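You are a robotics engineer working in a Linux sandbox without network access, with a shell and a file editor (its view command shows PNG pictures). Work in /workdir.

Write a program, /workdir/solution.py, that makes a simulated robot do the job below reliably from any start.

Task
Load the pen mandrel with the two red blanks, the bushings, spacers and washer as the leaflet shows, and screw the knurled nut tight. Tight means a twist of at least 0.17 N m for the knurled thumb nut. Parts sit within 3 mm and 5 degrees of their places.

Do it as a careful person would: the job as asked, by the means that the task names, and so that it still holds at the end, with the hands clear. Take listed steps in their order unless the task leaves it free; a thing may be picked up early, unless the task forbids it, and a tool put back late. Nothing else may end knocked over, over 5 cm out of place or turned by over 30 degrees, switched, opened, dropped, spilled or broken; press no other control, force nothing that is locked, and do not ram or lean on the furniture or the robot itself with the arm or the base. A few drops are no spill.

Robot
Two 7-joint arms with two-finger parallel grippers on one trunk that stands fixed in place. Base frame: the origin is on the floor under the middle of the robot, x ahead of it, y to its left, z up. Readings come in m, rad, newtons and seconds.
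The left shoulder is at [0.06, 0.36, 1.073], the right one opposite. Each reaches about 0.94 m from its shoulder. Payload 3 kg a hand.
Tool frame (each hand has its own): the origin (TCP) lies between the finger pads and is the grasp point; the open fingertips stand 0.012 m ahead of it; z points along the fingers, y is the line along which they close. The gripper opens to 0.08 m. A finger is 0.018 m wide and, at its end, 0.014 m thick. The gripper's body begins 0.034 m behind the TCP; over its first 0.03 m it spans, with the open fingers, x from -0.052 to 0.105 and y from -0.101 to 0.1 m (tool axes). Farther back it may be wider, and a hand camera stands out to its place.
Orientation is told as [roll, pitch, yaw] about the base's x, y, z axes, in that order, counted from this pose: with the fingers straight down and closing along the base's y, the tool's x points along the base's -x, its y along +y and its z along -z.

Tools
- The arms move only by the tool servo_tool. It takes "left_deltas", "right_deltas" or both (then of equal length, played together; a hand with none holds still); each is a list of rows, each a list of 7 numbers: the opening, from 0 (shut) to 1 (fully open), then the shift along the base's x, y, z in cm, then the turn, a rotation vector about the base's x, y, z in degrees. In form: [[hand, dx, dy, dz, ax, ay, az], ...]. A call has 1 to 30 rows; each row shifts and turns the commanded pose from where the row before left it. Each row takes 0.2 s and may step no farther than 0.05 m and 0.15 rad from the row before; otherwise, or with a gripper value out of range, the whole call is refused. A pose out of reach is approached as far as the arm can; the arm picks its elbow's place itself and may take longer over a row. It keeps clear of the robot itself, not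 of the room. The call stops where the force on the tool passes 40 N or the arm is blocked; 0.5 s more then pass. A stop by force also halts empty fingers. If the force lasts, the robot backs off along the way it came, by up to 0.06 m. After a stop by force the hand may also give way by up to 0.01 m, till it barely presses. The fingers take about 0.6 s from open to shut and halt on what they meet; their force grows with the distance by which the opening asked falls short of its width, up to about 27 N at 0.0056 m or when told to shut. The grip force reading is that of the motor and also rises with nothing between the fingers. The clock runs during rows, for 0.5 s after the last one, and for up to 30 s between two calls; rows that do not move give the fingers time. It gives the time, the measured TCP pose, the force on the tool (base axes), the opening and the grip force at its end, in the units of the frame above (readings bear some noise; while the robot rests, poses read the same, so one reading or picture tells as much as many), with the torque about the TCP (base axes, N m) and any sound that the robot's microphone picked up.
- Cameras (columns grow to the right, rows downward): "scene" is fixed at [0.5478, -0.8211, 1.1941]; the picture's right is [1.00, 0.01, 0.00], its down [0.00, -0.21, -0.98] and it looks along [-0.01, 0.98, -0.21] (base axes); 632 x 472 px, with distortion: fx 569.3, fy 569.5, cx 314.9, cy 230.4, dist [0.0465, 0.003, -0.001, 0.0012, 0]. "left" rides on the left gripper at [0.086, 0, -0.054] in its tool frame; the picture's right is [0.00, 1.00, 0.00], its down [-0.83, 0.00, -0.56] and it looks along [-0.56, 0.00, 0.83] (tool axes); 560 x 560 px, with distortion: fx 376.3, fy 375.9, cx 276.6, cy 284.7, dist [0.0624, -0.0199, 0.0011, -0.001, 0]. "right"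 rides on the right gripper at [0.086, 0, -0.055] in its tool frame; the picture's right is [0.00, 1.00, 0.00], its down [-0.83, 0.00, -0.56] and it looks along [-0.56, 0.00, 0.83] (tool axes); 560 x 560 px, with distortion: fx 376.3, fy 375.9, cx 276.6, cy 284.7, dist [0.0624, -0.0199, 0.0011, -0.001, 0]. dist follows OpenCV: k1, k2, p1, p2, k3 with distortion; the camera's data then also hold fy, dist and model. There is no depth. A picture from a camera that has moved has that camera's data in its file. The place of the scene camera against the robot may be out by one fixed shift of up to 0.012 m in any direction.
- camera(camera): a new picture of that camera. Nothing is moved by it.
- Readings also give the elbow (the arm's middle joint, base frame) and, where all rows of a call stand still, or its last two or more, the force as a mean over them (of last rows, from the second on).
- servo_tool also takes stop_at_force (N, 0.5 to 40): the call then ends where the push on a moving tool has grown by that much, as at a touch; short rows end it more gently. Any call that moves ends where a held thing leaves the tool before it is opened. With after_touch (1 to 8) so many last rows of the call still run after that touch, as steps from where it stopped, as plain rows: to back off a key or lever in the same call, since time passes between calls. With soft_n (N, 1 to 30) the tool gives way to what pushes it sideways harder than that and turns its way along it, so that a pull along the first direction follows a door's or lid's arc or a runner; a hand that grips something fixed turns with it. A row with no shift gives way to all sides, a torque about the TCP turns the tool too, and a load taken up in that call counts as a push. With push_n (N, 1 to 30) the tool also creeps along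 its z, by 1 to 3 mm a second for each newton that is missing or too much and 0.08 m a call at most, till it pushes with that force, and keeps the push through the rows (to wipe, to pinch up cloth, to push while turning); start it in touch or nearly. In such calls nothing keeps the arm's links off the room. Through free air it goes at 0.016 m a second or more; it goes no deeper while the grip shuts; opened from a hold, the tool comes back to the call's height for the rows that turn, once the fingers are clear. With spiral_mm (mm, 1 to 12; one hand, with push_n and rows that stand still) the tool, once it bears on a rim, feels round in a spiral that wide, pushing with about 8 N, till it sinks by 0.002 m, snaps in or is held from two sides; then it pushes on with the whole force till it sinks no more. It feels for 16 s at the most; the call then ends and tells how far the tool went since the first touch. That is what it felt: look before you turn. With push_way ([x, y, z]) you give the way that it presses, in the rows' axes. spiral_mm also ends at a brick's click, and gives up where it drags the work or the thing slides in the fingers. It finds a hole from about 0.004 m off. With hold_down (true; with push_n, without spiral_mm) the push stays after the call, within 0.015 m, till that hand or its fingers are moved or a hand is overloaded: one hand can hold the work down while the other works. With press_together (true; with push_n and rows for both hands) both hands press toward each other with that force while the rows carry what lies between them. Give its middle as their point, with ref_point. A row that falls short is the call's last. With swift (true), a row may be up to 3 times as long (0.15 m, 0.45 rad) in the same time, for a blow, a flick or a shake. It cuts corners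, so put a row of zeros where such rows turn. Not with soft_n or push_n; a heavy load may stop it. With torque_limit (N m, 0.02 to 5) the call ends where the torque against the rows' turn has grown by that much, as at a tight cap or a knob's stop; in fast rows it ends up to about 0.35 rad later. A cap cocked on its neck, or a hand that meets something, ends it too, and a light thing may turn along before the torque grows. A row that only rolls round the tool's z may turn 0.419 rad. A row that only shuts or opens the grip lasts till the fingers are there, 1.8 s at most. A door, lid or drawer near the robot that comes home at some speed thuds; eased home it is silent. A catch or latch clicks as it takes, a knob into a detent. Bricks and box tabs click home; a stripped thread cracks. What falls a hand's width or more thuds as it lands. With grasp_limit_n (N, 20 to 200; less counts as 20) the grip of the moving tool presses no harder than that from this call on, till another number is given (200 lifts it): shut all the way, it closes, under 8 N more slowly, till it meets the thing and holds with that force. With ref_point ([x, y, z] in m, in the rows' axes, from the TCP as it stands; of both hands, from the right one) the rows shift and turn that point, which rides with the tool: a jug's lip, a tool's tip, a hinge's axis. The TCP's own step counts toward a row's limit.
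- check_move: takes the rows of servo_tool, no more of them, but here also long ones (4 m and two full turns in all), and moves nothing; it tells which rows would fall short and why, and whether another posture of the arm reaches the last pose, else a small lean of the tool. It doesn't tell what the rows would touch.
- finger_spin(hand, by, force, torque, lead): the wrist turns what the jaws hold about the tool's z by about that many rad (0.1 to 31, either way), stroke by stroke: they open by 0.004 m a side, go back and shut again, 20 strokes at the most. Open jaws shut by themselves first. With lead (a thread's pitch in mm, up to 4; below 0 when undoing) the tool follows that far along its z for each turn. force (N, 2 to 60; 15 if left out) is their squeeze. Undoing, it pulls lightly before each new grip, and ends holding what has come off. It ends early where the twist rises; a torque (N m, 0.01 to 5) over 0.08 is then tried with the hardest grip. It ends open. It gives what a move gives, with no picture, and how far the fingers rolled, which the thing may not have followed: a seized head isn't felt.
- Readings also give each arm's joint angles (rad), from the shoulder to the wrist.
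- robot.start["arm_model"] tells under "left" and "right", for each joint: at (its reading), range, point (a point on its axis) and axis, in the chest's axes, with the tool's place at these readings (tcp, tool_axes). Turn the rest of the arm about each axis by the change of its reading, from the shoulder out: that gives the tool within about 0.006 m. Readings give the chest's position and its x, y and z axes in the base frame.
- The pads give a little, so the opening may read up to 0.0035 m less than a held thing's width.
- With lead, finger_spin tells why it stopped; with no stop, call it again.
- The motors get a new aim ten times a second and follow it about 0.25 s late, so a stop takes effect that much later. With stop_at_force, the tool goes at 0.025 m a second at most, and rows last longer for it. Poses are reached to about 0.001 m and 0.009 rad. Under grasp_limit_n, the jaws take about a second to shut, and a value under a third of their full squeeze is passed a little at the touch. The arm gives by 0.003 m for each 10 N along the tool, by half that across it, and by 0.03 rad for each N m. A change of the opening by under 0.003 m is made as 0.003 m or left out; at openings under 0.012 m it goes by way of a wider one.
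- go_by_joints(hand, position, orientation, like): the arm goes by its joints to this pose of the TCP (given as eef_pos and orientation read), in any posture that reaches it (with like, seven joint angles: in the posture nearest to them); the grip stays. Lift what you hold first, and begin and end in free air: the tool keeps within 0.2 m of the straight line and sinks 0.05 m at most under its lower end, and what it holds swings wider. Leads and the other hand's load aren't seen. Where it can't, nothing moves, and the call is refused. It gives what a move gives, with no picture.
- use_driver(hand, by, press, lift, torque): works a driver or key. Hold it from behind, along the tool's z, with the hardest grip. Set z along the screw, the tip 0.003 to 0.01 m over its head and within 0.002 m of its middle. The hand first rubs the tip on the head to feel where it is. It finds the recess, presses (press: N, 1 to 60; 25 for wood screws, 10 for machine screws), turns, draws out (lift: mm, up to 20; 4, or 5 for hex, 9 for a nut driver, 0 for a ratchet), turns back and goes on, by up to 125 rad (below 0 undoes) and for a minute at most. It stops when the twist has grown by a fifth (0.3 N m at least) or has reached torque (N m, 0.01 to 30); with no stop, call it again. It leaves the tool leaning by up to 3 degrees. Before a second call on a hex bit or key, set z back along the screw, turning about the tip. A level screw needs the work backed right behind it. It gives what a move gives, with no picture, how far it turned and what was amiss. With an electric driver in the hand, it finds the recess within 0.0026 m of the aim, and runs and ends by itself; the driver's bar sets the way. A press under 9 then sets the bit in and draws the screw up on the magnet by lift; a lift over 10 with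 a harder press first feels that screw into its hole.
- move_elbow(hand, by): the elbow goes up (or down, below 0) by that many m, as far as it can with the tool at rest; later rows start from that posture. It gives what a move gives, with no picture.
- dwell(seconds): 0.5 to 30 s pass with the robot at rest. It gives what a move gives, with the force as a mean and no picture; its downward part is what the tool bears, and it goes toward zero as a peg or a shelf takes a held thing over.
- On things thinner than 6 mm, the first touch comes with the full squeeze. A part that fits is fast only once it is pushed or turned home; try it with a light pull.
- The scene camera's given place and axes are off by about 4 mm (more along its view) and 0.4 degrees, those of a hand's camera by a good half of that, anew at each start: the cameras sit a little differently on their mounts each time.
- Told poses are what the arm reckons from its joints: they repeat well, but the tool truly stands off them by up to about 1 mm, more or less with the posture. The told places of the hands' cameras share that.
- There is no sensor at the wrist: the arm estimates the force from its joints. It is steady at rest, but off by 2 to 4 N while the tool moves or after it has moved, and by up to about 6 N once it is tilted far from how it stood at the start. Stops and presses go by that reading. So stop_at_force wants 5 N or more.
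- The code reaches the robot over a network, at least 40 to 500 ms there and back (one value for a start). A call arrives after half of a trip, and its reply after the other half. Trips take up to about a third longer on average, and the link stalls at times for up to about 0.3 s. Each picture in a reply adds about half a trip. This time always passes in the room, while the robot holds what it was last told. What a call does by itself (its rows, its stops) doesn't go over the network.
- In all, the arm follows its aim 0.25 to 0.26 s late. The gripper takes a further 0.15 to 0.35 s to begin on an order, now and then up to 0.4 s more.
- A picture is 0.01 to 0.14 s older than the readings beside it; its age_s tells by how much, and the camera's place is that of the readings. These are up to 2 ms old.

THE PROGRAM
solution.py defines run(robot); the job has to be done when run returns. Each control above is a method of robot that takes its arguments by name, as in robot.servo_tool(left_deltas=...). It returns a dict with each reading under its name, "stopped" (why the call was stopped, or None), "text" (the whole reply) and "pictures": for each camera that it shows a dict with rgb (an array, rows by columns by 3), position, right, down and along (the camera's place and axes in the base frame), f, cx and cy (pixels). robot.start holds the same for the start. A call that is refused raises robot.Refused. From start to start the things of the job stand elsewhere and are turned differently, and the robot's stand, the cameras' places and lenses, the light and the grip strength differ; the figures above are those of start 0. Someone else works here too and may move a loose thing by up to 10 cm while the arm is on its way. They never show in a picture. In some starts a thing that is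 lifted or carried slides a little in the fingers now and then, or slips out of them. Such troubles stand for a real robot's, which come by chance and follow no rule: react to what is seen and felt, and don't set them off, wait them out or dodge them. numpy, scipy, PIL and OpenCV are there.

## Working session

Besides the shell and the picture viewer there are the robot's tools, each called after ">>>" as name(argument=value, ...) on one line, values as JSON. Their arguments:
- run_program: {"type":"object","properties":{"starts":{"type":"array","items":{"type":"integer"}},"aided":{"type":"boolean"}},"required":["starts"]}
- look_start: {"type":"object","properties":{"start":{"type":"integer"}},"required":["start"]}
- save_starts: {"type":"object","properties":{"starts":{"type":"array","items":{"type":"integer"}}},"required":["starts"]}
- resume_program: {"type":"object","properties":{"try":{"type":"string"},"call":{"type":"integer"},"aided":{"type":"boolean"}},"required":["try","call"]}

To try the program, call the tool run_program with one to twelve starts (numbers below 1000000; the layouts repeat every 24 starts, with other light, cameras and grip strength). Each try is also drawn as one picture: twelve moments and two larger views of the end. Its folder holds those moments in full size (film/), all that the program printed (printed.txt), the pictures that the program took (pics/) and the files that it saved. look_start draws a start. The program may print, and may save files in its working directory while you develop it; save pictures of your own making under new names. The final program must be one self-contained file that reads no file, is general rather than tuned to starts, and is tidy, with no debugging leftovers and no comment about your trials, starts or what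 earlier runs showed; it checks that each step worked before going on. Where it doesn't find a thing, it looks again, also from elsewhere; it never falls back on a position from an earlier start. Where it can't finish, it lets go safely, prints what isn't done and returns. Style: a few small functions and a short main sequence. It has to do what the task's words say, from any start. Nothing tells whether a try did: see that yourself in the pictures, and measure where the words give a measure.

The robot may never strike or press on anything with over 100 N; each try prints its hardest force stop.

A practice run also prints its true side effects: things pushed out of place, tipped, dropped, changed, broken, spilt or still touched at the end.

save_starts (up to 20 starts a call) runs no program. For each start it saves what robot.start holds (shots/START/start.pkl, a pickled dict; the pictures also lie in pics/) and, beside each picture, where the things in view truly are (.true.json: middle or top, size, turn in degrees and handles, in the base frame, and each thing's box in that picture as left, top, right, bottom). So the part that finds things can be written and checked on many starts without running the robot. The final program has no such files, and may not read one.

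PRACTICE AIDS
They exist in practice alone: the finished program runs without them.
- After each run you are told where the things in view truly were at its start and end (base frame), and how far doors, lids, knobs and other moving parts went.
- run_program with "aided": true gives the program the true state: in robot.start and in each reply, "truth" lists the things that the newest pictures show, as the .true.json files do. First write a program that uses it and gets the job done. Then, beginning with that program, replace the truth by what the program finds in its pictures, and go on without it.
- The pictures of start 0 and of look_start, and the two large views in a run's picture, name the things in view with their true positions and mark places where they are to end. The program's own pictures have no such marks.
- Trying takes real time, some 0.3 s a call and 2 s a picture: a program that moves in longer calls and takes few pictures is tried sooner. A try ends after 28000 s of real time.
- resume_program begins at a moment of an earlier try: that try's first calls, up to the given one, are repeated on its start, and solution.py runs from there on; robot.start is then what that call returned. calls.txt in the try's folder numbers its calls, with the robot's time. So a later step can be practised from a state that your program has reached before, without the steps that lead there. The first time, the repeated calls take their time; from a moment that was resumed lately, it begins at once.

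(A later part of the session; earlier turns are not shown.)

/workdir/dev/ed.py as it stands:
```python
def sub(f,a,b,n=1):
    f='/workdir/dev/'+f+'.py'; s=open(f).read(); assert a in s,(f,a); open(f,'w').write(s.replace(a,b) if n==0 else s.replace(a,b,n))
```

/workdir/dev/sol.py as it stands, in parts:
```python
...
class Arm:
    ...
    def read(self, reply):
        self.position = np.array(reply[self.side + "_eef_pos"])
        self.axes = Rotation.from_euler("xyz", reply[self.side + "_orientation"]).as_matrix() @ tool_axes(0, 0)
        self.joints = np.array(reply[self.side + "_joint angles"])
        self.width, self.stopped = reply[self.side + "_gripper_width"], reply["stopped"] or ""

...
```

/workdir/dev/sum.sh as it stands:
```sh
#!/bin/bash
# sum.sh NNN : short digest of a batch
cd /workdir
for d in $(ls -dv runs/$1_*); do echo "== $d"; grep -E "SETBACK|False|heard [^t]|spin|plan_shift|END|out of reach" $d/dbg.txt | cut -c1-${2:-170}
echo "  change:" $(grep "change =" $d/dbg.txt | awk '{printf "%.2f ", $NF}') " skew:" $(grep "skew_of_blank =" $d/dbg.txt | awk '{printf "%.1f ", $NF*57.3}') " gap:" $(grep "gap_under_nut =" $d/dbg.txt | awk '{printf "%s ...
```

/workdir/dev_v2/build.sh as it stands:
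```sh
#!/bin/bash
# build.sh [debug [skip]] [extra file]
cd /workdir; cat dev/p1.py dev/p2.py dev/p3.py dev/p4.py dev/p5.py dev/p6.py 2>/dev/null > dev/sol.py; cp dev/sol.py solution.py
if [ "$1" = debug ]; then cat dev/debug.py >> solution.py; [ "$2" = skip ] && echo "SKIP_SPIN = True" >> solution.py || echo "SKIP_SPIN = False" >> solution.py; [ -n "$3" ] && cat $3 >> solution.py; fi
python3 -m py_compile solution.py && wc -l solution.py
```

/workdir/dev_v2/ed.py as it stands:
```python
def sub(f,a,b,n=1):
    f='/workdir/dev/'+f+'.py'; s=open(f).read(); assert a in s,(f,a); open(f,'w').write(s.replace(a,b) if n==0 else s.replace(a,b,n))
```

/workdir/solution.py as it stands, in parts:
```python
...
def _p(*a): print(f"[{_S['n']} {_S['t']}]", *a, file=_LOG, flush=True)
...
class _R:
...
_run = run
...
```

>>> run_program(starts=[24,25,26,27,28,29,30,31,32,33,34,35], aided=true)

```text
start 24: the program crashed; ended at 596 s after 300 calls; force stops 0; side effects: none; picture: runs/018_start24/film.png
truly, at the start (base frame, m): black spacer middle [0.657, -0.04, 0.807], turned 26.0 degrees; steel bushing middle [0.482, 0.14, 0.806], turned -26.0 degrees; long drilled blank middle [0.391, 0.193, 0.826], turned -122.0 degrees; brass bushing middle [0.718, -0.157, 0.806], turned 40.0 degrees; short drilled blank middle [0.437, 0.202, 0.819], turned 40.0 degrees; steel bushing middle [0.483, 0.08, 0.806], turned -52.0 degrees; black spacer middle [0.704, -0.064, 0.807], turned -155.0 degrees; thick white washer middle [0.528, 0.116, 0.804], turned -89.0 degrees; knurled thumb nut middle [0.631, -0.074, 0.808], turned -71.0 degrees
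truly, at the end (base frame, m): black spacer middle [0.601, 0.035, 0.987], turned 32.0 degrees; steel bushing middle [0.601, 0.036, 0.974], turned -29.0 degrees; long drilled blank middle [0.601, 0.035, 0.892], turned -135.0 degrees; brass bushing middle [0.601, 0.036, 0.924], turned 65.0 degrees; short drilled blank middle [0.601, 0.036, 0.949], turned 45.0 degrees; black spacer middle [0.601, 0.035, 0.847], turned -146.0 degrees; thick white washer middle [0.601, 0.036, 0.998], turned -94.0 degrees; knurled thumb nut middle [0.601, 0.036, 1.014], turned -40.0 degrees; mandrel leaflet middle [0.793, 0.114, 0.923], turned -43.0 degrees
truly, parts that move: direction switch turns from 0 (shut) to 80 (open) degrees: 0 at the start, 0 to 0 on the way, 0 at the end
Traceback (most recent call last):
  File "solution.py", line 1194, in run
    t = _tm.time(); _run(_R(robot)); _p('END real', round(_tm.time() - t), 'cpu', round(_tm.process_time()))
                    ~~~~^^^^^^^^^^^
  File "solution.py", line 1117, in run
    insist(tighten, scene)
    ~~~~~~^^^^^^^^^^^^^^^^
  File "solution.py", line 1102, in insist
    return step(*arguments)
  File "solution.py", line 1150, in g
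    try: r = f(*a, **k)
             ~^^^^^^^^^
  File "solution.py", line 1093, in tighten
    stalled = any(arm.screw() >= TIGHT and arm.screw() >= TIGHT for _ in range(5))
  File "solution.py", line 1093, in <genexpr>
    stalled = any(arm.screw() >= TIGHT and arm.screw() >= TIGHT for _ in range(5))
                  ~~~~~~~~~^^
  File "solution.py", line 671, in screw
    told = re.search(r"([\d.]+) N m", self.stopped)
           ^^
NameError: name 're' is not defined. Did you forget to import 're'?

start 25: the program crashed; ended at 706 s after 308 calls; force stops 0; side effects: none; picture: runs/018_start25/film.png
truly, at the start (base frame, m): black spacer middle [0.487, 0.031, 0.807], turned 89.0 degrees; steel bushing middle [0.4, 0.169, 0.806], turned -15.0 degrees; long drilled blank middle [0.507, 0.294, 0.826], turned -46.0 degrees; brass bushing middle [0.434, 0.259, 0.806], turned -65.0 degrees; short drilled blank middle [0.431, 0.127, 0.819], turned -159.0 degrees; steel bushing middle [0.298, 0.283, 0.806], turned 149.0 degrees; black spacer middle [0.624, 0.037, 0.807], turned -80.0 degrees; thick white washer middle [0.592, 0.018, 0.804], turned 22.0 degrees; knurled thumb nut middle [0.739, -0.179, 0.808], turned 135.0 degrees; mandrel leaflet middle [0.76, 0.143, 0.923], turned -50.0 degrees
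truly, at the end (base frame, m): black spacer middle [0.531, 0.106, 0.847], turned 56.0 degrees; steel bushing middle [0.531, 0.106, 0.86], turned 85.0 degrees; long drilled blank middle [0.53, 0.106, 0.892], turned -44.0 degrees; brass bushing middle [0.53, 0.106, 0.924], turned -83.0 degrees; short drilled blank middle [0.53, 0.106, 0.949], turned -134.0 degrees; steel bushing middle [0.53, 0.106, 0.974], turned 141.0 degrees; black spacer middle [0.53, 0.106, 0.987], turned -60.0 degrees; thick white washer middle [0.53, 0.106, 0.998], turned 36.0 degrees; knurled thumb nut middle [0.53, 0.106, 1.014], turned -145.0 degrees; mandrel leaflet middle [0.76, 0.143, 0.923], turned -50.0 degrees
truly, parts that move: start button slides from 0 (shut) to 4 (open) mm: -0 at the start, -0 to -0 on the way, -0 at the end; stop button slides from 0 (shut) to 4 (open) mm: -0 at the start, -0 to -0 on the way, -0 at the end; direction switch turns from 0 (shut) to 80 (open) degrees: 0 at the start, 0 to 0 on the way, 0 at the end
Traceback (most recent call last):
  File "solution.py", line 1194, in run
    t = _tm.time(); _run(_R(robot)); _p('END real', round(_tm.time() - t), 'cpu', round(_tm.process_time()))
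                    ~~~~^^^^^^^^^^^
  File "solution.py", line 1117, in run
    insist(tighten, scene)
    ~~~~~~^^^^^^^^^^^^^^^^
  File "solution.py", line 1102, in insist
    return step(*arguments)
  File "solution.py", line 1150, in g
    try: r = f(*a, **k)
             ~^^^^^^^^^
  File "solution.py", line 1093, in tighten
    stalled = any(arm.screw() >= TIGHT and arm.screw() >= TIGHT for _ in range(5))
  File "solution.py", line 1093, in <genexpr>
    stalled = any(arm.screw() >= TIGHT and arm.screw() >= TIGHT for _ in range(5))
                  ~~~~~~~~~^^
  File "solution.py", line 671, in screw
    told = re.search(r"([\d.]+) N m", self.stopped)
           ^^
NameError: name 're' is not defined. Did you forget to import 're'?

start 26: the program crashed; ended at 582 s after 292 calls; force stops 0; side effects: none; picture: runs/018_start26/film.png
truly, at the start (base frame, m): black spacer middle [0.667, -0.019, 0.807], turned 100.0 degrees; steel bushing middle [0.5, 0.079, 0.806], turned 109.0 degrees; long drilled blank middle [0.521, 0.159, 0.826], turned 95.0 degrees; brass bushing middle [0.821, -0.172, 0.806], turned -173.0 degrees; short drilled blank middle [0.682, -0.08, 0.819], turned 28.0 degrees; steel bushing middle [0.43, 0.112, 0.806], turned 75.0 degrees; black spacer middle [0.783, -0.144, 0.807], turned -29.0 degrees; thick white washer middle [0.744, -0.063, 0.804], turned -143.0 degrees; knurled thumb nut middle [0.543, -0.014, 0.808], turned -107.0 degrees; mandrel leaflet middle [0.775, 0.126, 0.923], turned -42.0 degrees
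truly, at the end (base frame, m): black spacer middle [0.601, 0.035, 0.987], turned 105.0 degrees; steel bushing middle [0.601, 0.035, 0.974], turned 104.0 degrees; long drilled blank middle [0.601, 0.036, 0.892], turned 44.0 degrees; brass bushing middle [0.601, 0.036, 0.924], turned -143.0 degrees; short drilled blank middle [0.601, 0.036, 0.949], turned 45.0 degrees; black spacer middle [0.601, 0.036, 0.847], turned -47.0 degrees; thick white washer middle [0.601, 0.036, 0.998], turned -135.0 degrees; knurled thumb nut middle [0.601, 0.036, 1.014], turned -84.0 degrees; mandrel leaflet middle [0.775, 0.126, 0.923], turned -42.0 degrees
truly, parts that move: start button slides from 0 (shut) to 4 (open) mm: -0 at the start, -0 to -0 on the way, -0 at the end; direction switch turns from 0 (shut) to 80 (open) degrees: 0 at the start, 0 to 0 on the way, 0 at the end; stop button slides from 0 (shut) to 4 (open) mm: -0 at the start, -0 to -0 on the way, -0 at the end
Traceback (most recent call last):
  File "solution.py", line 1194, in run
    t = _tm.time(); _run(_R(robot)); _p('END real', round(_tm.time() - t), 'cpu', round(_tm.process_time()))
                    ~~~~^^^^^^^^^^^
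  File "solution.py", line 1117, in run
    insist(tighten, scene)
    ~~~~~~^^^^^^^^^^^^^^^^
  File "solution.py", line 1102, in insist
    return step(*arguments)
  File "solution.py", line 1150, in g
    try: r = f(*a, **k)
             ~^^^^^^^^^
  File "solution.py", line 1093, in tighten
    stalled = any(arm.screw() >= TIGHT and arm.screw() >= TIGHT for _ in range(5))
  File "solution.py", line 1093, in <genexpr>
    stalled = any(arm.screw() >= TIGHT and arm.screw() >= TIGHT for _ in range(5))
                  ~~~~~~~~~^^
  File "solution.py", line 671, in screw
    told = re.search(r"([\d.]+) N m", self.stopped)
           ^^
NameError: name 're' is not defined. Did you forget to import 're'?

start 27: the program crashed; ended at 800 s after 355 calls; force stops 0; side effects: none; picture: runs/018_start27/film.png
truly, at the start (base frame, m): black spacer middle [0.774, -0.212, 0.807], turned 30.0 degrees; steel bushing middle [0.682, 0.255, 0.806], turned 84.0 degrees; long drilled blank middle [0.685, 0.199, 0.826], turned 144.0 degrees; brass bushing middle [0.764, -0.151, 0.806], turned 68.0 degrees; short drilled blank middle [0.741, -0.003, 0.819], turned 75.0 degrees; steel bushing middle [0.697, 0.005, 0.806], turned 129.0 degrees; black spacer middle [0.736, 0.209, 0.807], turned 94.0 degrees; thick white washer middle [0.683, 0.043, 0.804], turned 136.0 degrees; knurled thumb nut middle [0.719, -0.198, 0.808], turned 90.0 degrees; long hex key middle [0.63, -0.35, 0.803], turned -91.0 degrees; start button middle [0.743, -0.52, 0.886], slid to -0.0 (shut 0.0, open 0.004)
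truly, at the end (base frame, m): black spacer middle [0.75, 0.1, 0.987], turned 55.0 degrees; long drilled blank middle [0.75, 0.1, 0.892], turned -179.0 degrees; brass bushing middle [0.75, 0.1, 0.924], turned 73.0 degrees; short drilled blank middle [0.75, 0.1, 0.949], turned -1.0 degrees; steel bushing middle [0.75, 0.1, 0.974], turned 145.0 degrees; black spacer middle [0.75, 0.1, 0.847], turned 79.0 degrees; thick white washer middle [0.75, 0.1, 0.998], turned 141.0 degrees; knurled thumb nut middle [0.75, 0.1, 1.014], turned 134.0 degrees; mandrel leaflet middle [0.93, -0.015, 0.923], turned -87.0 degrees
truly, parts that move: start button slides from 0 (shut) to 4 (open) mm: -0 at the start, -0 to -0 on the way, -0 at the end; stop button slides from 0 (shut) to 4 (open) mm: -0 at the start, -0 to -0 on the way, -0 at the end; direction switch turns from 0 (shut) to 80 (open) degrees: 0 at the start, 0 to 0 on the way, 0 at the end; main switch turns from 0 (shut) to 90 (open) degrees: 90 at the start, 90 to 90 on the way, 90 at the end
Trying again: the thumb nut is no longer where it was
Traceback (most recent call last):
  File "solution.py", line 1194, in run
    t = _tm.time(); _run(_R(robot)); _p('END real', round(_tm.time() - t), 'cpu', round(_tm.process_time()))
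                    ~~~~^^^^^^^^^^^
  File "solution.py", line 1117, in run
    insist(tighten, scene)
    ~~~~~~^^^^^^^^^^^^^^^^
  File "solution.py", line 1102, in insist
    return step(*arguments)
  File "solution.py", line 1150, in g
    try: r = f(*a, **k)
             ~^^^^^^^^^
  File "solution.py", line 1093, in tighten
    stalled = any(arm.screw() >= TIGHT and arm.screw() >= TIGHT for _ in range(5))
  File "solution.py", line 1093, in <genexpr>
    stalled = any(arm.screw() >= TIGHT and arm.screw() >= TIGHT for _ in range(5))
                  ~~~~~~~~~^^
  File "solution.py", line 671, in screw
    told = re.search(r"([\d.]+) N m", self.stopped)
           ^^
NameError: name 're' is not defined. Did you forget to import 're'?

start 28: the program crashed; ended at 923 s after 437 calls; force stops 0; side effects: none; picture: runs/018_start28/film.png
truly, at the start (base frame, m): black spacer middle [0.851, -0.101, 0.807], turned 38.0 degrees; steel bushing middle [0.48, 0.165, 0.806], turned -136.0 degrees; long drilled blank middle [0.458, 0.236, 0.826], turned 166.0 degrees; brass bushing middle [0.526, 0.051, 0.806], turned -6.0 degrees; short drilled blank middle [0.585, 0.112, 0.819], turned -90.0 degrees; steel bushing middle [0.618, -0.003, 0.806], turned 130.0 degrees; black spacer middle [0.638, -0.04, 0.807], turned -88.0 degrees; thick white washer middle [0.583, 0.022, 0.804], turned -24.0 degrees; knurled thumb nut middle [0.772, -0.04, 0.808], turned -46.0 degrees
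truly, at the end (base frame, m): black spacer middle [0.672, 0.036, 0.987], turned 53.0 degrees; steel bushing middle [0.672, 0.036, 0.86], turned -152.0 degrees; long drilled blank middle [0.672, 0.036, 0.892], turned 134.0 degrees; brass bushing middle [0.672, 0.036, 0.924], turned -5.0 degrees; short drilled blank middle [0.672, 0.036, 0.949], turned -136.0 degrees; steel bushing middle [0.672, 0.036, 0.974], turned 133.0 degrees; black spacer middle [0.672, 0.036, 0.847], turned -80.0 degrees; thick white washer middle [0.672, 0.036, 0.998], turned -15.0 degrees; knurled thumb nut middle [0.672, 0.036, 1.014], turned -16.0 degrees; mandrel leaflet middle [0.867, 0.089, 0.923], turned -45.0 degrees
truly, parts that move: start button slides from 0 (shut) to 4 (open) mm: -0 at the start, -0 to -0 on the way, -0 at the end; direction switch turns from 0 (shut) to 80 (open) degrees: 0 at the start, 0 to 0 on the way, 0 at the end; stop button slides from 0 (shut) to 4 (open) mm: -0 at the start, -0 to -0 on the way, -0 at the end
Trying again: the steel bushing is no longer where it was
Trying again: the right hand did not get to its aim: stopped in row 4 (right hand): the held thing left the tool; the commanded pose is now the measured one
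Trying again: the right hand did not get to its aim: stopped in row 3 (right hand): the held thing left the tool; the commanded pose is now the measured one
Traceback (most recent call last):
  File "solution.py", line 1194, in run
    t = _tm.time(); _run(_R(robot)); _p('END real', round(_tm.time() - t), 'cpu', round(_tm.process_time()))
                    ~~~~^^^^^^^^^^^
  File "solution.py", line 1117, in run
    insist(tighten, scene)
    ~~~~~~^^^^^^^^^^^^^^^^
  File "solution.py", line 1102, in insist
    return step(*arguments)
  File "solution.py", line 1150, in g
    try: r = f(*a, **k)
             ~^^^^^^^^^
  File "solution.py", line 1093, in tighten
    stalled = any(arm.screw() >= TIGHT and arm.screw() >= TIGHT for _ in range(5))
  File "solution.py", line 1093, in <genexpr>
    stalled = any(arm.screw() >= TIGHT and arm.screw() >= TIGHT for _ in range(5))
                  ~~~~~~~~~^^
  File "solution.py", line 671, in screw
    told = re.search(r"([\d.]+) N m", self.stopped)
           ^^
NameError: name 're' is not defined. Did you forget to import 're'?

start 29: the program crashed; ended at 569 s after 290 calls; force stops 0; side effects: none; picture: runs/018_start29/film.png
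truly, at the start (base frame, m): black spacer middle [0.701, -0.026, 0.807], turned 24.0 degrees; steel bushing middle [0.528, -0.009, 0.806], turned 142.0 degrees; long drilled blank middle [0.573, -0.046, 0.826], turned 117.0 degrees; brass bushing middle [0.654, -0.062, 0.806], turned -130.0 degrees; short drilled blank middle [0.477, 0.176, 0.819], turned -30.0 degrees; steel bushing middle [0.477, 0.106, 0.806], turned -100.0 degrees; black spacer middle [0.659, 0.014, 0.807], turned -120.0 degrees; thick white washer middle [0.789, -0.113, 0.804], turned -4.0 degrees; knurled thumb nut middle [0.717, -0.07, 0.808], turned 54.0 degrees; mandrel leaflet middle [0.77, 0.139, 0.923], turned -41.0 degrees
truly, at the end (base frame, m): black spacer middle [0.566, 0.071, 0.847], turned 34.0 degrees; steel bushing middle [0.566, 0.071, 0.974], turned 145.0 degrees; long drilled blank middle [0.566, 0.071, 0.892], turned 136.0 degrees; brass bushing middle [0.565, 0.071, 0.924], turned -116.0 degrees; short drilled blank middle [0.566, 0.071, 0.949], turned -45.0 degrees; steel bushing middle [0.566, 0.071, 0.86], turned -124.0 degrees; black spacer middle [0.566, 0.071, 0.987], turned -105.0 degrees; thick white washer middle [0.566, 0.071, 0.998], turned 21.0 degrees; knurled thumb nut middle [0.566, 0.071, 1.014], turned 100.0 degrees; mandrel leaflet middle [0.77, 0.139, 0.923], turned -41.0 degrees
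truly, parts that move: start button slides from 0 (shut) to 4 (open) mm: -0 at the start, -0 to -0 on the way, -0 at the end; lathe spindle turns from 0 (shut) to 360 (open) degrees: 0 at the start, 0 to 0 on the way, 0 at the end; stop button slides from 0 (shut) to 4 (open) mm: -0 at the start, -0 to -0 on the way, -0 at the end; direction switch turns from 0 (shut) to 80 (open) degrees: 0 at the start, 0 to 0 on the way, 0 at the end; speed dial turns from 0 (shut) to 270 (open) degrees: 60 at the start, 60 to 60 on the way, 60 at the end
Traceback (most recent call last):
  File "solution.py", line 1194, in run
    t = _tm.time(); _run(_R(robot)); _p('END real', round(_tm.time() - t), 'cpu', round(_tm.process_time()))
                    ~~~~^^^^^^^^^^^
  File "solution.py", line 1117, in run
    insist(tighten, scene)
    ~~~~~~^^^^^^^^^^^^^^^^
  File "solution.py", line 1102, in insist
    return step(*arguments)
  File "solution.py", line 1150, in g
    try: r = f(*a, **k)
             ~^^^^^^^^^
  File "solution.py", line 1093, in tighten
    stalled = any(arm.screw() >= TIGHT and arm.screw() >= TIGHT for _ in range(5))
  File "solution.py", line 1093, in <genexpr>
    stalled = any(arm.screw() >= TIGHT and arm.screw() >= TIGHT for _ in range(5))
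                  ~~~~~~~~~^^
  File "solution.py", line 671, in screw
    told = re.search(r"([\d.]+) N m", self.stopped)
           ^^
NameError: name 're' is not defined. Did you forget to import 're'?

start 30: the program ran to its end; ended at 1109 s after 578 calls; force stops 0; side effects: none; picture: runs/018_start30/film.png
truly, at the start (base frame, m): black spacer middle [0.806, -0.267, 0.807], turned -76.0 degrees; steel bushing middle [0.584, 0.26, 0.806], turned -174.0 degrees; long drilled blank middle [0.574, 0.087, 0.826], turned 10.0 degrees; brass bushing middle [0.751, -0.134, 0.806], turned -138.0 degrees; short drilled blank middle [0.448, 0.129, 0.819], turned -172.0 degrees; steel bushing middle [0.521, 0.066, 0.806], turned 43.0 degrees; black spacer middle [0.802, -0.102, 0.807], turned 40.0 degrees; thick white washer middle [0.74, -0.19, 0.804], turned 13.0 degrees; knurled thumb nut middle [0.65, -0.126, 0.808], turned -52.0 degrees
truly, at the end (base frame, m): black spacer middle [0.636, 0.0, 0.847], turned -60.0 degrees; long drilled blank middle [0.636, 0.0, 0.892], turned -45.0 degrees; brass bushing middle [0.636, 0.0, 0.924], turned -122.0 degrees; short drilled blank middle [0.636, 0.0, 0.949], turned 136.0 degrees; steel bushing middle [0.637, 0.0, 0.974], turned 9.0 degrees; black spacer middle [0.636, 0.0, 0.987], turned 60.0 degrees; thick white washer middle [0.659, 0.054, 0.808], turned -100.0 degrees; knurled thumb nut middle [0.65, -0.126, 0.808], turned -52.0 degrees
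truly, parts that move: start button slides from 0 (shut) to 4 (open) mm: -0 at the start, -0 to -0 on the way, -0 at the end; stop button slides from 0 (shut) to 4 (open) mm: -0 at the start, -0 to -0 on the way, -0 at the end
Trying again: the right hand did not get to its aim: out of reach
Trying again: no hand has room to take the white washer
Trying again: no white washer is to be seen
Trying again: no white washer is to be seen
Trying again: no hand has room to take the white washer
Trying again: no hand has room to take the white washer
Trying again: no white washer is to be seen
Trying again: no hand has room to take the white washer
Trying again: no hand has room to take the white washer
Trying again: no white washer is to be seen
Not done: the white washer is not on the mandrel

start 31: the program crashed; ended at 703 s after 365 calls; force stops 0; side effects: none; picture: runs/018_start31/film.png
truly, at the start (base frame, m): black spacer middle [0.634, 0.031, 0.807], turned -104.0 degrees; steel bushing middle [0.532, -0.016, 0.806], turned 79.0 degrees; long drilled blank middle [0.485, 0.043, 0.826], turned -99.0 degrees; brass bushing middle [0.436, 0.15, 0.806], turned -31.0 degrees; short drilled blank middle [0.421, 0.359, 0.819], turned -143.0 degrees; steel bushing middle [0.465, 0.166, 0.806], turned 133.0 degrees; black spacer middle [0.626, -0.053, 0.807], turned -80.0 degrees; thick white washer middle [0.414, 0.198, 0.804], turned 96.0 degrees; knurled thumb nut middle [0.586, 0.025, 0.808], turned -129.0 degrees
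truly, at the end (base frame, m): black spacer middle [0.53, 0.106, 0.987], turned -89.0 degrees; steel bushing middle [0.53, 0.106, 0.86], turned 70.0 degrees; long drilled blank middle [0.53, 0.106, 0.892], turned -134.0 degrees; brass bushing middle [0.53, 0.106, 0.924], turned -14.0 degrees; short drilled blank middle [0.531, 0.106, 0.949], turned -135.0 degrees; steel bushing middle [0.53, 0.106, 0.974], turned 137.0 degrees; black spacer middle [0.53, 0.106, 0.847], turned -65.0 degrees; thick white washer middle [0.53, 0.106, 0.998], turned 80.0 degrees; knurled thumb nut middle [0.53, 0.106, 1.014], turned -90.0 degrees; mandrel leaflet middle [0.74, 0.134, 0.923], turned -43.0 degrees
truly, parts that move: start button slides from 0 (shut) to 4 (open) mm: -0 at the start, -0 to -0 on the way, -0 at the end; stop button slides from 0 (shut) to 4 (open) mm: -0 at the start, -0 to -0 on the way, -0 at the end; direction switch turns from 0 (shut) to 80 (open) degrees: 0 at the start, 0 to 0 on the way, 0 at the end; speed dial turns from 0 (shut) to 270 (open) degrees: 60 at the start, 60 to 60 on the way, 60 at the end
Trying again: the white washer is no longer where it was
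Traceback (most recent call last):
  File "solution.py", line 1194, in run
    t = _tm.time(); _run(_R(robot)); _p('END real', round(_tm.time() - t), 'cpu', round(_tm.process_time()))
                    ~~~~^^^^^^^^^^^
  File "solution.py", line 1117, in run
    insist(tighten, scene)
    ~~~~~~^^^^^^^^^^^^^^^^
  File "solution.py", line 1102, in insist
    return step(*arguments)
  File "solution.py", line 1150, in g
    try: r = f(*a, **k)
             ~^^^^^^^^^
  File "solution.py", line 1093, in tighten
    stalled = any(arm.screw() >= TIGHT and arm.screw() >= TIGHT for _ in range(5))
  File "solution.py", line 1093, in <genexpr>
    stalled = any(arm.screw() >= TIGHT and arm.screw() >= TIGHT for _ in range(5))
                  ~~~~~~~~~^^
  File "solution.py", line 671, in screw
    told = re.search(r"([\d.]+) N m", self.stopped)
           ^^
NameError: name 're' is not defined. Did you forget to import 're'?

start 32: the program crashed; ended at 767 s after 384 calls; force stops 0; side effects: none; picture: runs/018_start32/film.png
truly, at the start (base frame, m): black spacer middle [0.68, -0.031, 0.807], turned 18.0 degrees; steel bushing middle [0.566, 0.052, 0.806], turned 113.0 degrees; long drilled blank middle [0.521, 0.218, 0.826], turned -170.0 degrees; brass bushing middle [0.728, -0.084, 0.806], turned -149.0 degrees; short drilled blank middle [0.506, 0.128, 0.819], turned -139.0 degrees; steel bushing middle [0.435, 0.158, 0.806], turned -83.0 degrees; black spacer middle [0.73, -0.019, 0.807], turned -24.0 degrees; thick white washer middle [0.792, -0.056, 0.804], turned -158.0 degrees; knurled thumb nut middle [0.82, -0.219, 0.808], turned 53.0 degrees
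truly, at the end (base frame, m): black spacer middle [0.637, 0.071, 0.847], turned 107.0 degrees; steel bushing middle [0.636, 0.071, 0.974], turned 107.0 degrees; long drilled blank middle [0.636, 0.071, 0.892], turned -135.0 degrees; brass bushing middle [0.636, 0.071, 0.924], turned -151.0 degrees; short drilled blank middle [0.636, 0.071, 0.949], turned -135.0 degrees; black spacer middle [0.636, 0.071, 0.987], turned -4.0 degrees; thick white washer middle [0.636, 0.071, 0.998], turned -138.0 degrees; knurled thumb nut middle [0.636, 0.071, 1.014], turned 72.0 degrees; mandrel leaflet middle [0.838, 0.118, 0.923], turned -48.0 degrees
truly, parts that move: start button slides from 0 (shut) to 4 (open) mm: -0 at the start, -0 to -0 on the way, -0 at the end; direction switch turns from 0 (shut) to 80 (open) degrees: 0 at the start, 0 to 0 on the way, 0 at the end; stop button slides from 0 (shut) to 4 (open) mm: -0 at the start, -0 to -0 on the way, -0 at the end; speed dial turns from 0 (shut) to 270 (open) degrees: 60 at the start, 60 to 60 on the way, 60 at the end
Trying again: the right hand did not get to its aim: stopped in row 4 (right hand): the held thing left the tool; the commanded pose is now the measured one
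Trying again: the right hand did not get to its aim: stopped in row 5 (right hand): the held thing left the tool; the commanded pose is now the measured one
Traceback (most recent call last):
  File "solution.py", line 1194, in run
    t = _tm.time(); _run(_R(robot)); _p('END real', round(_tm.time() - t), 'cpu', round(_tm.process_time()))
                    ~~~~^^^^^^^^^^^
  File "solution.py", line 1117, in run
    insist(tighten, scene)
    ~~~~~~^^^^^^^^^^^^^^^^
  File "solution.py", line 1102, in insist
    return step(*arguments)
  File "solution.py", line 1150, in g
    try: r = f(*a, **k)
             ~^^^^^^^^^
  File "solution.py", line 1093, in tighten
    stalled = any(arm.screw() >= TIGHT and arm.screw() >= TIGHT for _ in range(5))
  File "solution.py", line 1093, in <genexpr>
    stalled = any(arm.screw() >= TIGHT and arm.screw() >= TIGHT for _ in range(5))
                  ~~~~~~~~~^^
  File "solution.py", line 671, in screw
    told = re.search(r"([\d.]+) N m", self.stopped)
           ^^
NameError: name 're' is not defined. Did you forget to import 're'?

start 33: the program crashed; ended at 809 s after 358 calls; force stops 0; side effects: none; picture: runs/018_start33/film.png
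truly, at the start (base frame, m): black spacer middle [0.715, -0.22, 0.807], turned -123.0 degrees; steel bushing middle [0.374, 0.248, 0.806], turned 47.0 degrees; long drilled blank middle [0.37, 0.186, 0.826], turned -79.0 degrees; brass bushing middle [0.666, -0.175, 0.806], turned 49.0 degrees; short drilled blank middle [0.423, 0.133, 0.819], turned 81.0 degrees; steel bushing middle [0.432, 0.29, 0.806], turned 42.0 degrees; black spacer middle [0.454, -0.008, 0.807], turned 81.0 degrees; thick white washer middle [0.421, 0.057, 0.804], turned 62.0 degrees; knurled thumb nut middle [0.678, -0.116, 0.808], turned 142.0 degrees
truly, at the end (base frame, m): black spacer middle [0.53, 0.036, 0.987], turned -90.0 degrees; steel bushing middle [0.531, 0.035, 0.974], turned 31.0 degrees; long drilled blank middle [0.531, 0.036, 0.892], turned -45.0 degrees; brass bushing middle [0.53, 0.035, 0.924], turned 105.0 degrees; short drilled blank middle [0.53, 0.035, 0.949], turned 45.0 degrees; steel bushing middle [0.53, 0.036, 0.86], turned 13.0 degrees; black spacer middle [0.53, 0.035, 0.847], turned 89.0 degrees; thick white washer middle [0.53, 0.035, 0.998], turned 52.0 degrees; knurled thumb nut middle [0.53, 0.036, 1.014], turned -155.0 degrees; mandrel leaflet middle [0.742, 0.105, 0.923], turned -44.0 degrees
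truly, parts that move: start button slides from 0 (shut) to 4 (open) mm: -0 at the start, -0 to -0 on the way, -0 at the end; stop button slides from 0 (shut) to 4 (open) mm: -0 at the start, -0 to -0 on the way, -0 at the end; direction switch turns from 0 (shut) to 80 (open) degrees: 0 at the start, 0 to 0 on the way, 0 at the end
Trying again: the right hand did not get to its aim: stopped in row 9 (right hand): the held thing left the tool; the commanded pose is now the measured one
Traceback (most recent call last):
  File "solution.py", line 1194, in run
    t = _tm.time(); _run(_R(robot)); _p('END real', round(_tm.time() - t), 'cpu', round(_tm.process_time()))
                    ~~~~^^^^^^^^^^^
  File "solution.py", line 1117, in run
    insist(tighten, scene)
    ~~~~~~^^^^^^^^^^^^^^^^
  File "solution.py", line 1102, in insist
    return step(*arguments)
  File "solution.py", line 1150, in g
    try: r = f(*a, **k)
             ~^^^^^^^^^
  File "solution.py", line 1093, in tighten
    stalled = any(arm.screw() >= TIGHT and arm.screw() >= TIGHT for _ in range(5))
  File "solution.py", line 1093, in <genexpr>
    stalled = any(arm.screw() >= TIGHT and arm.screw() >= TIGHT for _ in range(5))
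                  ~~~~~~~~~^^
  File "solution.py", line 671, in screw
    told = re.search(r"([\d.]+) N m", self.stopped)
           ^^
NameError: name 're' is not defined. Did you forget to import 're'?

start 34: the program crashed; ended at 698 s after 302 calls; force stops 0; side effects: none; picture: runs/018_start34/film.png
truly, at the start (base frame, m): black spacer middle [0.655, -0.225, 0.807], turned -162.0 degrees; steel bushing middle [0.517, -0.14, 0.806], turned 135.0 degrees; long drilled blank middle [0.504, -0.027, 0.826], turned -85.0 degrees; brass bushing middle [0.738, -0.229, 0.806], turned 73.0 degrees; short drilled blank middle [0.572, -0.18, 0.819], turned -176.0 degrees; steel bushing middle [0.377, 0.09, 0.806], turned -101.0 degrees; black spacer middle [0.836, -0.273, 0.807], turned 53.0 degrees; thick white washer middle [0.451, -0.067, 0.804], turned 57.0 degrees; knurled thumb nut middle [0.675, -0.161, 0.808], turned -32.0 degrees
truly, at the end (base frame, m): black spacer middle [0.566, -0.071, 0.847], turned -146.0 degrees; steel bushing middle [0.566, -0.071, 0.974], turned 133.0 degrees; long drilled blank middle [0.566, -0.071, 0.892], turned -134.0 degrees; brass bushing middle [0.566, -0.071, 0.924], turned 95.0 degrees; short drilled blank middle [0.566, -0.07, 0.949], turned -134.0 degrees; steel bushing middle [0.566, -0.071, 0.86], turned -123.0 degrees; black spacer middle [0.566, -0.071, 0.987], turned 73.0 degrees; thick white washer middle [0.566, -0.07, 0.998], turned 48.0 degrees; knurled thumb nut middle [0.566, -0.07, 1.014], turned 21.0 degrees; mandrel leaflet middle [0.755, 0.006, 0.923], turned -46.0 degrees
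Traceback (most recent call last):
  File "solution.py", line 1194, in run
    t = _tm.time(); _run(_R(robot)); _p('END real', round(_tm.time() - t), 'cpu', round(_tm.process_time()))
                    ~~~~^^^^^^^^^^^
  File "solution.py", line 1117, in run
    insist(tighten, scene)
    ~~~~~~^^^^^^^^^^^^^^^^
  File "solution.py", line 1102, in insist
    return step(*arguments)
  File "solution.py", line 1150, in g
    try: r = f(*a, **k)
             ~^^^^^^^^^
  File "solution.py", line 1093, in tighten
    stalled = any(arm.screw() >= TIGHT and arm.screw() >= TIGHT for _ in range(5))
  File "solution.py", line 1093, in <genexpr>
    stalled = any(arm.screw() >= TIGHT and arm.screw() >= TIGHT for _ in range(5))
                  ~~~~~~~~~^^
  File "solution.py", line 671, in screw
    told = re.search(r"([\d.]+) N m", self.stopped)
           ^^
NameError: name 're' is not defined. Did you forget to import 're'?

start 35: the program ran to its end; ended at 1869 s after 891 calls; force stops 0; side effects: none; picture: runs/018_start35/film.png
truly, at the start (base frame, m): black spacer middle [0.839, -0.105, 0.807], turned 87.0 degrees; steel bushing middle [0.786, -0.033, 0.806], turned 140.0 degrees; long drilled blank middle [0.553, 0.224, 0.826], turned 55.0 degrees; brass bushing middle [0.545, 0.152, 0.806], turned -47.0 degrees; short drilled blank middle [0.532, 0.259, 0.819], turned -46.0 degrees; steel bushing middle [0.605, 0.295, 0.806], turned 100.0 degrees; black spacer middle [0.755, -0.062, 0.807], turned 141.0 degrees; thick white washer middle [0.718, -0.026, 0.804], turned -22.0 degrees; knurled thumb nut middle [0.577, 0.123, 0.808], turned 11.0 degrees
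truly, at the end (base frame, m): black spacer middle [0.707, 0.071, 0.987], turned 72.0 degrees; steel bushing middle [0.707, 0.071, 0.86], turned 99.0 degrees; long drilled blank middle [0.707, 0.071, 0.892], turned 45.0 degrees; brass bushing middle [0.707, 0.071, 0.924], turned -40.0 degrees; short drilled blank middle [0.707, 0.071, 0.949], turned -45.0 degrees; steel bushing middle [0.707, 0.071, 0.974], turned 79.0 degrees; black spacer middle [0.707, 0.071, 0.847], turned 143.0 degrees; thick white washer middle [0.707, 0.071, 0.998], turned -14.0 degrees; knurled thumb nut middle [0.612, 0.141, 0.808], turned 102.0 degrees
Trying again: the right hand did not get to its aim: stopped in row 4 (right hand): the held thing left the tool; the commanded pose is now the measured one
Trying again: the right hand did not get to its aim: out of reach
Trying again: the left hand did not get to its aim: stopped in row 7 (left hand): the held thing left the tool; the commanded pose is now the measured one
Trying again: the right hand did not get to its aim: stopped in row 4 (right hand): the held thing left the tool; the commanded pose is now the measured one
Trying again: the thumb nut is no longer where it was
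Trying again: the left hand did not get to its aim: stopped in row 7 (left hand): the held thing left the tool; the commanded pose is now the measured one
Trying again: it found no way there; nothing moved
Trying again: it found no way there; nothing moved
Trying again: it found no way there; nothing moved
Trying again: it found no way there; nothing moved
Trying again: it found no way there; nothing moved
Trying again: it found no way there; nothing moved
Not done: the thumb nut is not on the mandrel
```

```bash
cd /workdir
cat > dev/names.py <<'EOF'
import dis,builtins,types,sys
src=open('solution.py').read(); code=compile(src,'s','exec'); used=set(); made=set()
def walk(c):
    for i in dis.get_instructions(c):
        if i.opname in('LOAD_GLOBAL','LOAD_NAME'): used.add(i.argval)
        if i.opname in('STORE_NAME','STORE_GLOBAL'): made.add(i.argval)
    for k in c.co_consts:
        if isinstance(k,types.CodeType): walk(k)
walk(code); bad=used-made-set(dir(builtins))
if bad: print('UNDEFINED',bad)
long=[n+1 for n,l in enumerate(open('dev/sol.py')) if len(l)>121]
if long: print('LONG',long)
EOF
echo 'python3 dev/names.py' >> dev/build.sh
python3 - <<'EOF'
import sys; sys.path.insert(0,'dev')
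from ed import sub
sub('p1','import itertools\n','import itertools\nimport re\n')
sub('debug',"    t = _tm.time(); _run(_R(robot)); _p(","""    t = _tm.time()
    try: _run(_R(robot))
    except Exception as e:
        import traceback; _p('CRASH', traceback.format_exc()); print('CRASH', repr(e)[:100])
    _p(""")
EOF
dev/build.sh debug noskip; dev/sum.sh 018 150 | grep -v "SETBACK.*did not get\|on_stack = False\|spin\|END\|no hand has\|no longer" | cut -c1-150
```

```text
1200 solution.py
LONG [444]
== runs/018_start24
[187 342.3]    move right False [0.4839 0.1408 1.0925] err [0.3 1.3 0.5] [0.7, -0.5, -0.7] 
  change: 1.50 0.98 1.00 0.90 1.40 0.81 1.75 0.81 1.76  skew: 0.1 0.5  gap: 0.006
== runs/018_start25
[285 605.3]    move right False [0.5315 0.1071 1.0232] err [0.4 0.4 2.3] [-0.6, 4.3, 1.2] row 8 (right hand): the force on the tool changed by as much
  change: 1.50 0.93 1.07 0.81 1.42 0.74 1.51 0.80 1.47  skew: 1.4 0.6  gap: 0.007
== runs/018_start26
  change: 1.73 1.05 1.24 0.88 1.42 0.80 1.66 0.76 1.69  skew: -0.6 0.4  gap: 0.006
== runs/018_start27
  change: 1.44 0.94 1.06 0.95 1.68 0.83 1.78 0.76 0.13 1.65  skew: 0.9 -1.0  gap: 0.005
== runs/018_start28
[65 129.7]    move right False [0.6721 0.0348 1.0267] err [ 0.1 -0.9  8.3] [1.2, 0.4, 0.8] row 9 (right hand): the force on the tool changed by as muc
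[67 133.5]    move right False [0.6727 0.0377 1.028 ] err [0.2 0.1 9.6] [0.8, -0.3, -0.5] row 9 (right hand): the force on the tool changed by as much
[292 591.8]    move right False [0.6717 0.0352 1.0275] err [-0.2 -0.3  8.3] [0.8, -0.4, 3.1] row 8 (right hand): the force on the tool changed by as m
[294 595.4]    move right False [0.6741 0.0367 1.0289] err [0.4 0.2 9.7] [2.0, 0.4, 2.5] row 8 (right hand): the force on the tool changed by as much 
[317 639.6]    move right False [ 0.7708 -0.042   0.8761] err [-0.1 -0.3  0.4] [-0.8, 1.1, -0.8] row 4 (right hand): the held thing left the tool; the
[351 691.9]   plan_shift = (<thumb nut [ 0.7756 -0.0586  0.812 ] 276.3 lean 90> <right h96 t15 s0.1 m-1.5> <right h6 t15 s0.5 m4.1> <thumb nut [ 0.772
[365 729.4]    move right False [ 0.7738 -0.0587  0.9269] err [   0.     0.2 -165.1] [1.4, 1.0, -1.1] row 3 (right hand): the held thing left the tool
  change: 1.59 0.11 0.96 0.89 0.93 1.55 0.76 1.63 0.82 0.13 0.12 1.57  skew: 0.9 -1.0  gap: 0.005
== runs/018_start29
  change: 1.49 0.94 1.05 0.94 1.49 0.79 1.62 0.79 1.64  skew: 1.0 -1.4  gap: 0.006
== runs/018_start30
[65 132.3]    move right False [0.6369 0.0009 1.0275] err [-0.3  0.3  8.9] [0.3, -0.1, -1.0] row 9 (right hand): the force on the tool changed by as m
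[67 136.2]    move right False [0.6394 0.0021 1.0282] err [0.4 0.5 9.6] [-0.5, -0.4, -1.8] row 8 (right hand): the force on the tool changed by as muc
[226 450.9]    move right False [0.6361 0.0009 1.0272] err [-0.3  0.8  8.1] [-1.0, -2.4, -1.4] row 8 (right hand): the force on the tool changed by as
[228 454.7]    move right False [0.6369 0.0015 1.0283] err [-0.5 -0.3  9.2] [-1.4, -1.4, -1.3] row 8 (right hand): the force on the tool changed by as
[261 517.3]    move right False [0.6398 0.0011 1.0755] err [ -1.1  -2.3 -16.5] [0.3, 0.2, -1.7] 
  change: 1.48 0.94 1.14 1.07 1.55 0.72 1.79 0.20 0.14 0.12 0.17 0.19 0.17 0.21 0.19 0.24 0.14  skew: -0.4 1.0  gap:
== runs/018_start31
  change: 1.42 0.81 0.99 0.90 1.41 0.74 1.48 0.11 0.89 1.66  skew: 0.9 3.7 -0.6  gap: 0.006
== runs/018_start32
[215 403.2]    move right False [ 0.7306 -0.0178  0.8753] err [ 0.  -0.5  0.1] [-1.7, -0.4, -1.6] row 4 (right hand): the held thing left the tool; th
[312 580.0]    move right False [ 0.8205 -0.2192  1.0284] err [ 184.4 -290.3  -14.4] [-1.7, -1.0, 0.4] row 5 (right hand): the held thing left the too
  change: 1.45 0.89 0.97 0.87 1.45 0.84 0.10 1.67 0.82 0.16 1.46  skew: 0.9 0.9  gap: 0.007
== runs/018_start33
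[151 325.9]    move right False [ 0.6054 -0.082   1.0524] err [  75.4 -117.4   10.2] [-0.1, -2.1, 0.8] row 9 (right hand): the held thing left the too
  change: 1.23 0.72 0.95 0.13 0.78 1.34 0.83 1.63 0.87 1.66  skew: -0.2 -0.3  gap: 0.006
== runs/018_start34
[38 71.6]    move left False [0.3603 0.6197 1.1607] err [ 0.3 -0.3  0.7] [1.4, -3.0, -1.3] 
[170 366.4]    move right False [ 0.5648 -0.072   1.0386] err [-0.2 -0.8  9.6] [-0.8, -0.7, 0.3] row 8 (right hand): the force on the tool changed by 
[172 370.2]    move right False [ 0.5642 -0.0701  1.0384] err [ 0.6 -0.3  9.4] [0.3, 0.3, -0.5] row 7 (right hand): the force on the tool changed by a
[277 590.0]    move right False [ 0.5662 -0.0702  1.023 ] err [ 0.6 -0.1  1.8] [0.4, 0.6, 1.1] row 8 (right hand): the force on the tool changed by as
  change: 1.30 0.84 1.05 0.82 1.46 0.79 1.76 0.84 1.76  skew: -0.9 -0.6  gap: 0.006
== runs/018_start35
[221 479.5]    move right False [ 0.8371 -0.1056  0.9838] err [ 130.8 -176.6  -59.9] [-0.9, -0.6, 0.3] row 4 (right hand): the held thing left the too
[268 575.7]     right hand out of reach, approached as far as the arm can row 13 (row 13: the arm is stretched; short by 0.007 m and 0.105 rad)
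[270 577.0]    move right False [ 0.7884 -0.059   1.0657] err [  90.9 -125.    29.5] [-0.7, -0.6, 0.9] 
[279 598.6]     right hand out of reach, approached as far as the arm can row 6 (row 6: the arm is stretched; short by 0.005 m and 0.07 rad)
[279 598.6]    move right False [ 0.7924 -0.0588  1.0919] err [  96.2 -122.5   -0.1] [0.4, -1.2, 0.4] 
[324 687.4]    move left False [ 0.8262 -0.099   1.0958] err [ 127.5 -174.9   60.5] [-0.4, -2.9, 1.3] row 7 (left hand): the held thing left the tool;
[379 809.6]     right hand out of reach, approached as far as the arm can row 14 (row 14: the arm is stretched; short by 0.001 m and 0.105 rad)
[379 809.6]    move right False [0.6994 0.0657 1.0909] err [ 3.2  2.  -1.1] [-0.6, -2.2, 0.7] 
[424 896.8]    move right False [0.5759 0.1234 0.8743] err [-0.1  0.   0.6] [-0.7, -0.6, -0.6] row 4 (right hand): the held thing left the tool; the c
[455 946.9]   plan_shift = (<thumb nut [0.5582 0.1553 0.808 ] 0.0 lean 180> <right h50 t22 s0.0 m7.4> <right h230 t-49 s0.5 m7.5> <thumb nut [0.58  0.
[478 1018.2]     right hand out of reach, approached as far as the arm can row 20 (row 20: the arm is stretched; short by 0.002 m and 0.122 rad)
[478 1018.2]    move right False [0.5768 0.1458 1.0907] err [ 0.5 -0.5 -1.3] [-0.9, -0.7, -0.4] 
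[526 1111.3]    move left False [0.6149 0.119  1.0511] err [-91.9  47.9   8.3] [-1.6, -1.3, -0.1] row 7 (left hand): the held thing left the tool; the
[560 1170.9]   plan_shift = (<thumb nut [0.611  0.1409 0.808 ] 0.0 lean 180> <right h30 t22 s-0.1 m6.5> <right h165 t-49 s-0.5 m9.6> <thumb nut [0.612
[576 1215.6]     right hand out of reach, approached as far as the arm can row 10 (row 10: the arm is stretched; short by 0.002 m and 0.052 rad)
[576 1215.6]    move right False [0.6095 0.1442 1.0904] err [-2.5 -5.8 -1.6] [-0.9, -0.1, -0.4] 
[576 1215.6] SETBACK in put_down it found no way there; nothing moved
[613 1280.1]   plan_shift = (<thumb nut [0.6117 0.1412 0.808 ] 0.0 lean 180> <right h-40 t22 s-0.2 m3.6> <right h140 t-49 s-0.4 m8.9> <thumb nut [0.61
[631 1333.2]     right hand out of reach, approached as far as the arm can row 12 (row 12: the arm is stretched; short by 0.002 m and 0.122 rad)
[631 1333.2]    move right False [0.6112 0.1435 1.0915] err [-0.8 -6.5 -0.5] [-1.2, -0.4, -0.7] 
[631 1333.2] SETBACK in put_down it found no way there; nothing moved
[668 1399.2]   plan_shift = (<thumb nut [0.6127 0.1405 0.808 ] 0.0 lean 180> <right h0 t22 s-0.2 m-2.3> <right h180 t-49 s-0.7 m8.9> <thumb nut [0.612
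[684 1446.3]     right hand out of reach, approached as far as the arm can row 12 (row 12: the arm is stretched; short by 0.001 m and 0.07 rad)
[684 1446.3]    move right False [0.6117 0.1438 1.0918] err [-0.3 -6.2 -0.2] [0.0, -1.1, 0.6] 
[684 1446.3] SETBACK in put_down it found no way there; nothing moved
[720 1509.8]   plan_shift = (<thumb nut [0.6129 0.1409 0.808 ] 0.0 lean 180> <right h30 t22 s-0.1 m-7.5> <right h165 t-49 s-0.5 m9.6> <thumb nut [0.61
[736 1555.7]     right hand out of reach, approached as far as the arm can row 10 (row 10: the arm is stretched; short by 0.001 m and 0.105 rad)
[736 1555.7]    move right False [0.6115 0.1446 1.0915] err [-0.5 -5.4 -0.5] [0.5, -0.7, 0.8] 
[736 1555.7] SETBACK in put_down it found no way there; nothing moved
[773 1620.2]   plan_shift = (<thumb nut [0.6127 0.1409 0.808 ] 0.0 lean 180> <right h-40 t22 s-0.2 m-10.2> <right h140 t-49 s-0.4 m8.9> <thumb nut [0.
[791 1674.1]     right hand out of reach, approached as far as the arm can row 12 (row 12: the arm is stretched; short by 0.002 m and 0.122 rad)
[791 1674.1]    move right False [0.6118 0.1429 1.0913] err [-0.2 -7.1 -0.7] [-0.7, -0.7, 2.0] 
[791 1674.1] SETBACK in put_down it found no way there; nothing moved
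[827 1738.6]   plan_shift = (<thumb nut [0.6115 0.1413 0.808 ] 0.0 lean 180> <right h-50 t22 s-0.1 m-17.2> <right h130 t-49 s-0.3 m2.7> <thumb nut [0.
[845 1792.8]     right hand out of reach, approached as far as the arm can row 12 (row 12: the arm is stretched; short by 0.001 m and 0.105 rad)
[845 1792.8]    move right False [0.6108 0.144  1.0922] err [-1.2 -6.   0.2] [-0.9, -1.5, 1.5] 
[845 1792.8] SETBACK in put_down it found no way there; nothing moved
  change: 1.35 0.89 0.95 0.84 1.43 0.84 0.09 0.09 0.12 1.65 0.78 0.15 0.27 0.14 0.30 0.19 0.23 0.18 0.18 0.10  skew: 0.0 -0.5  gap:
```

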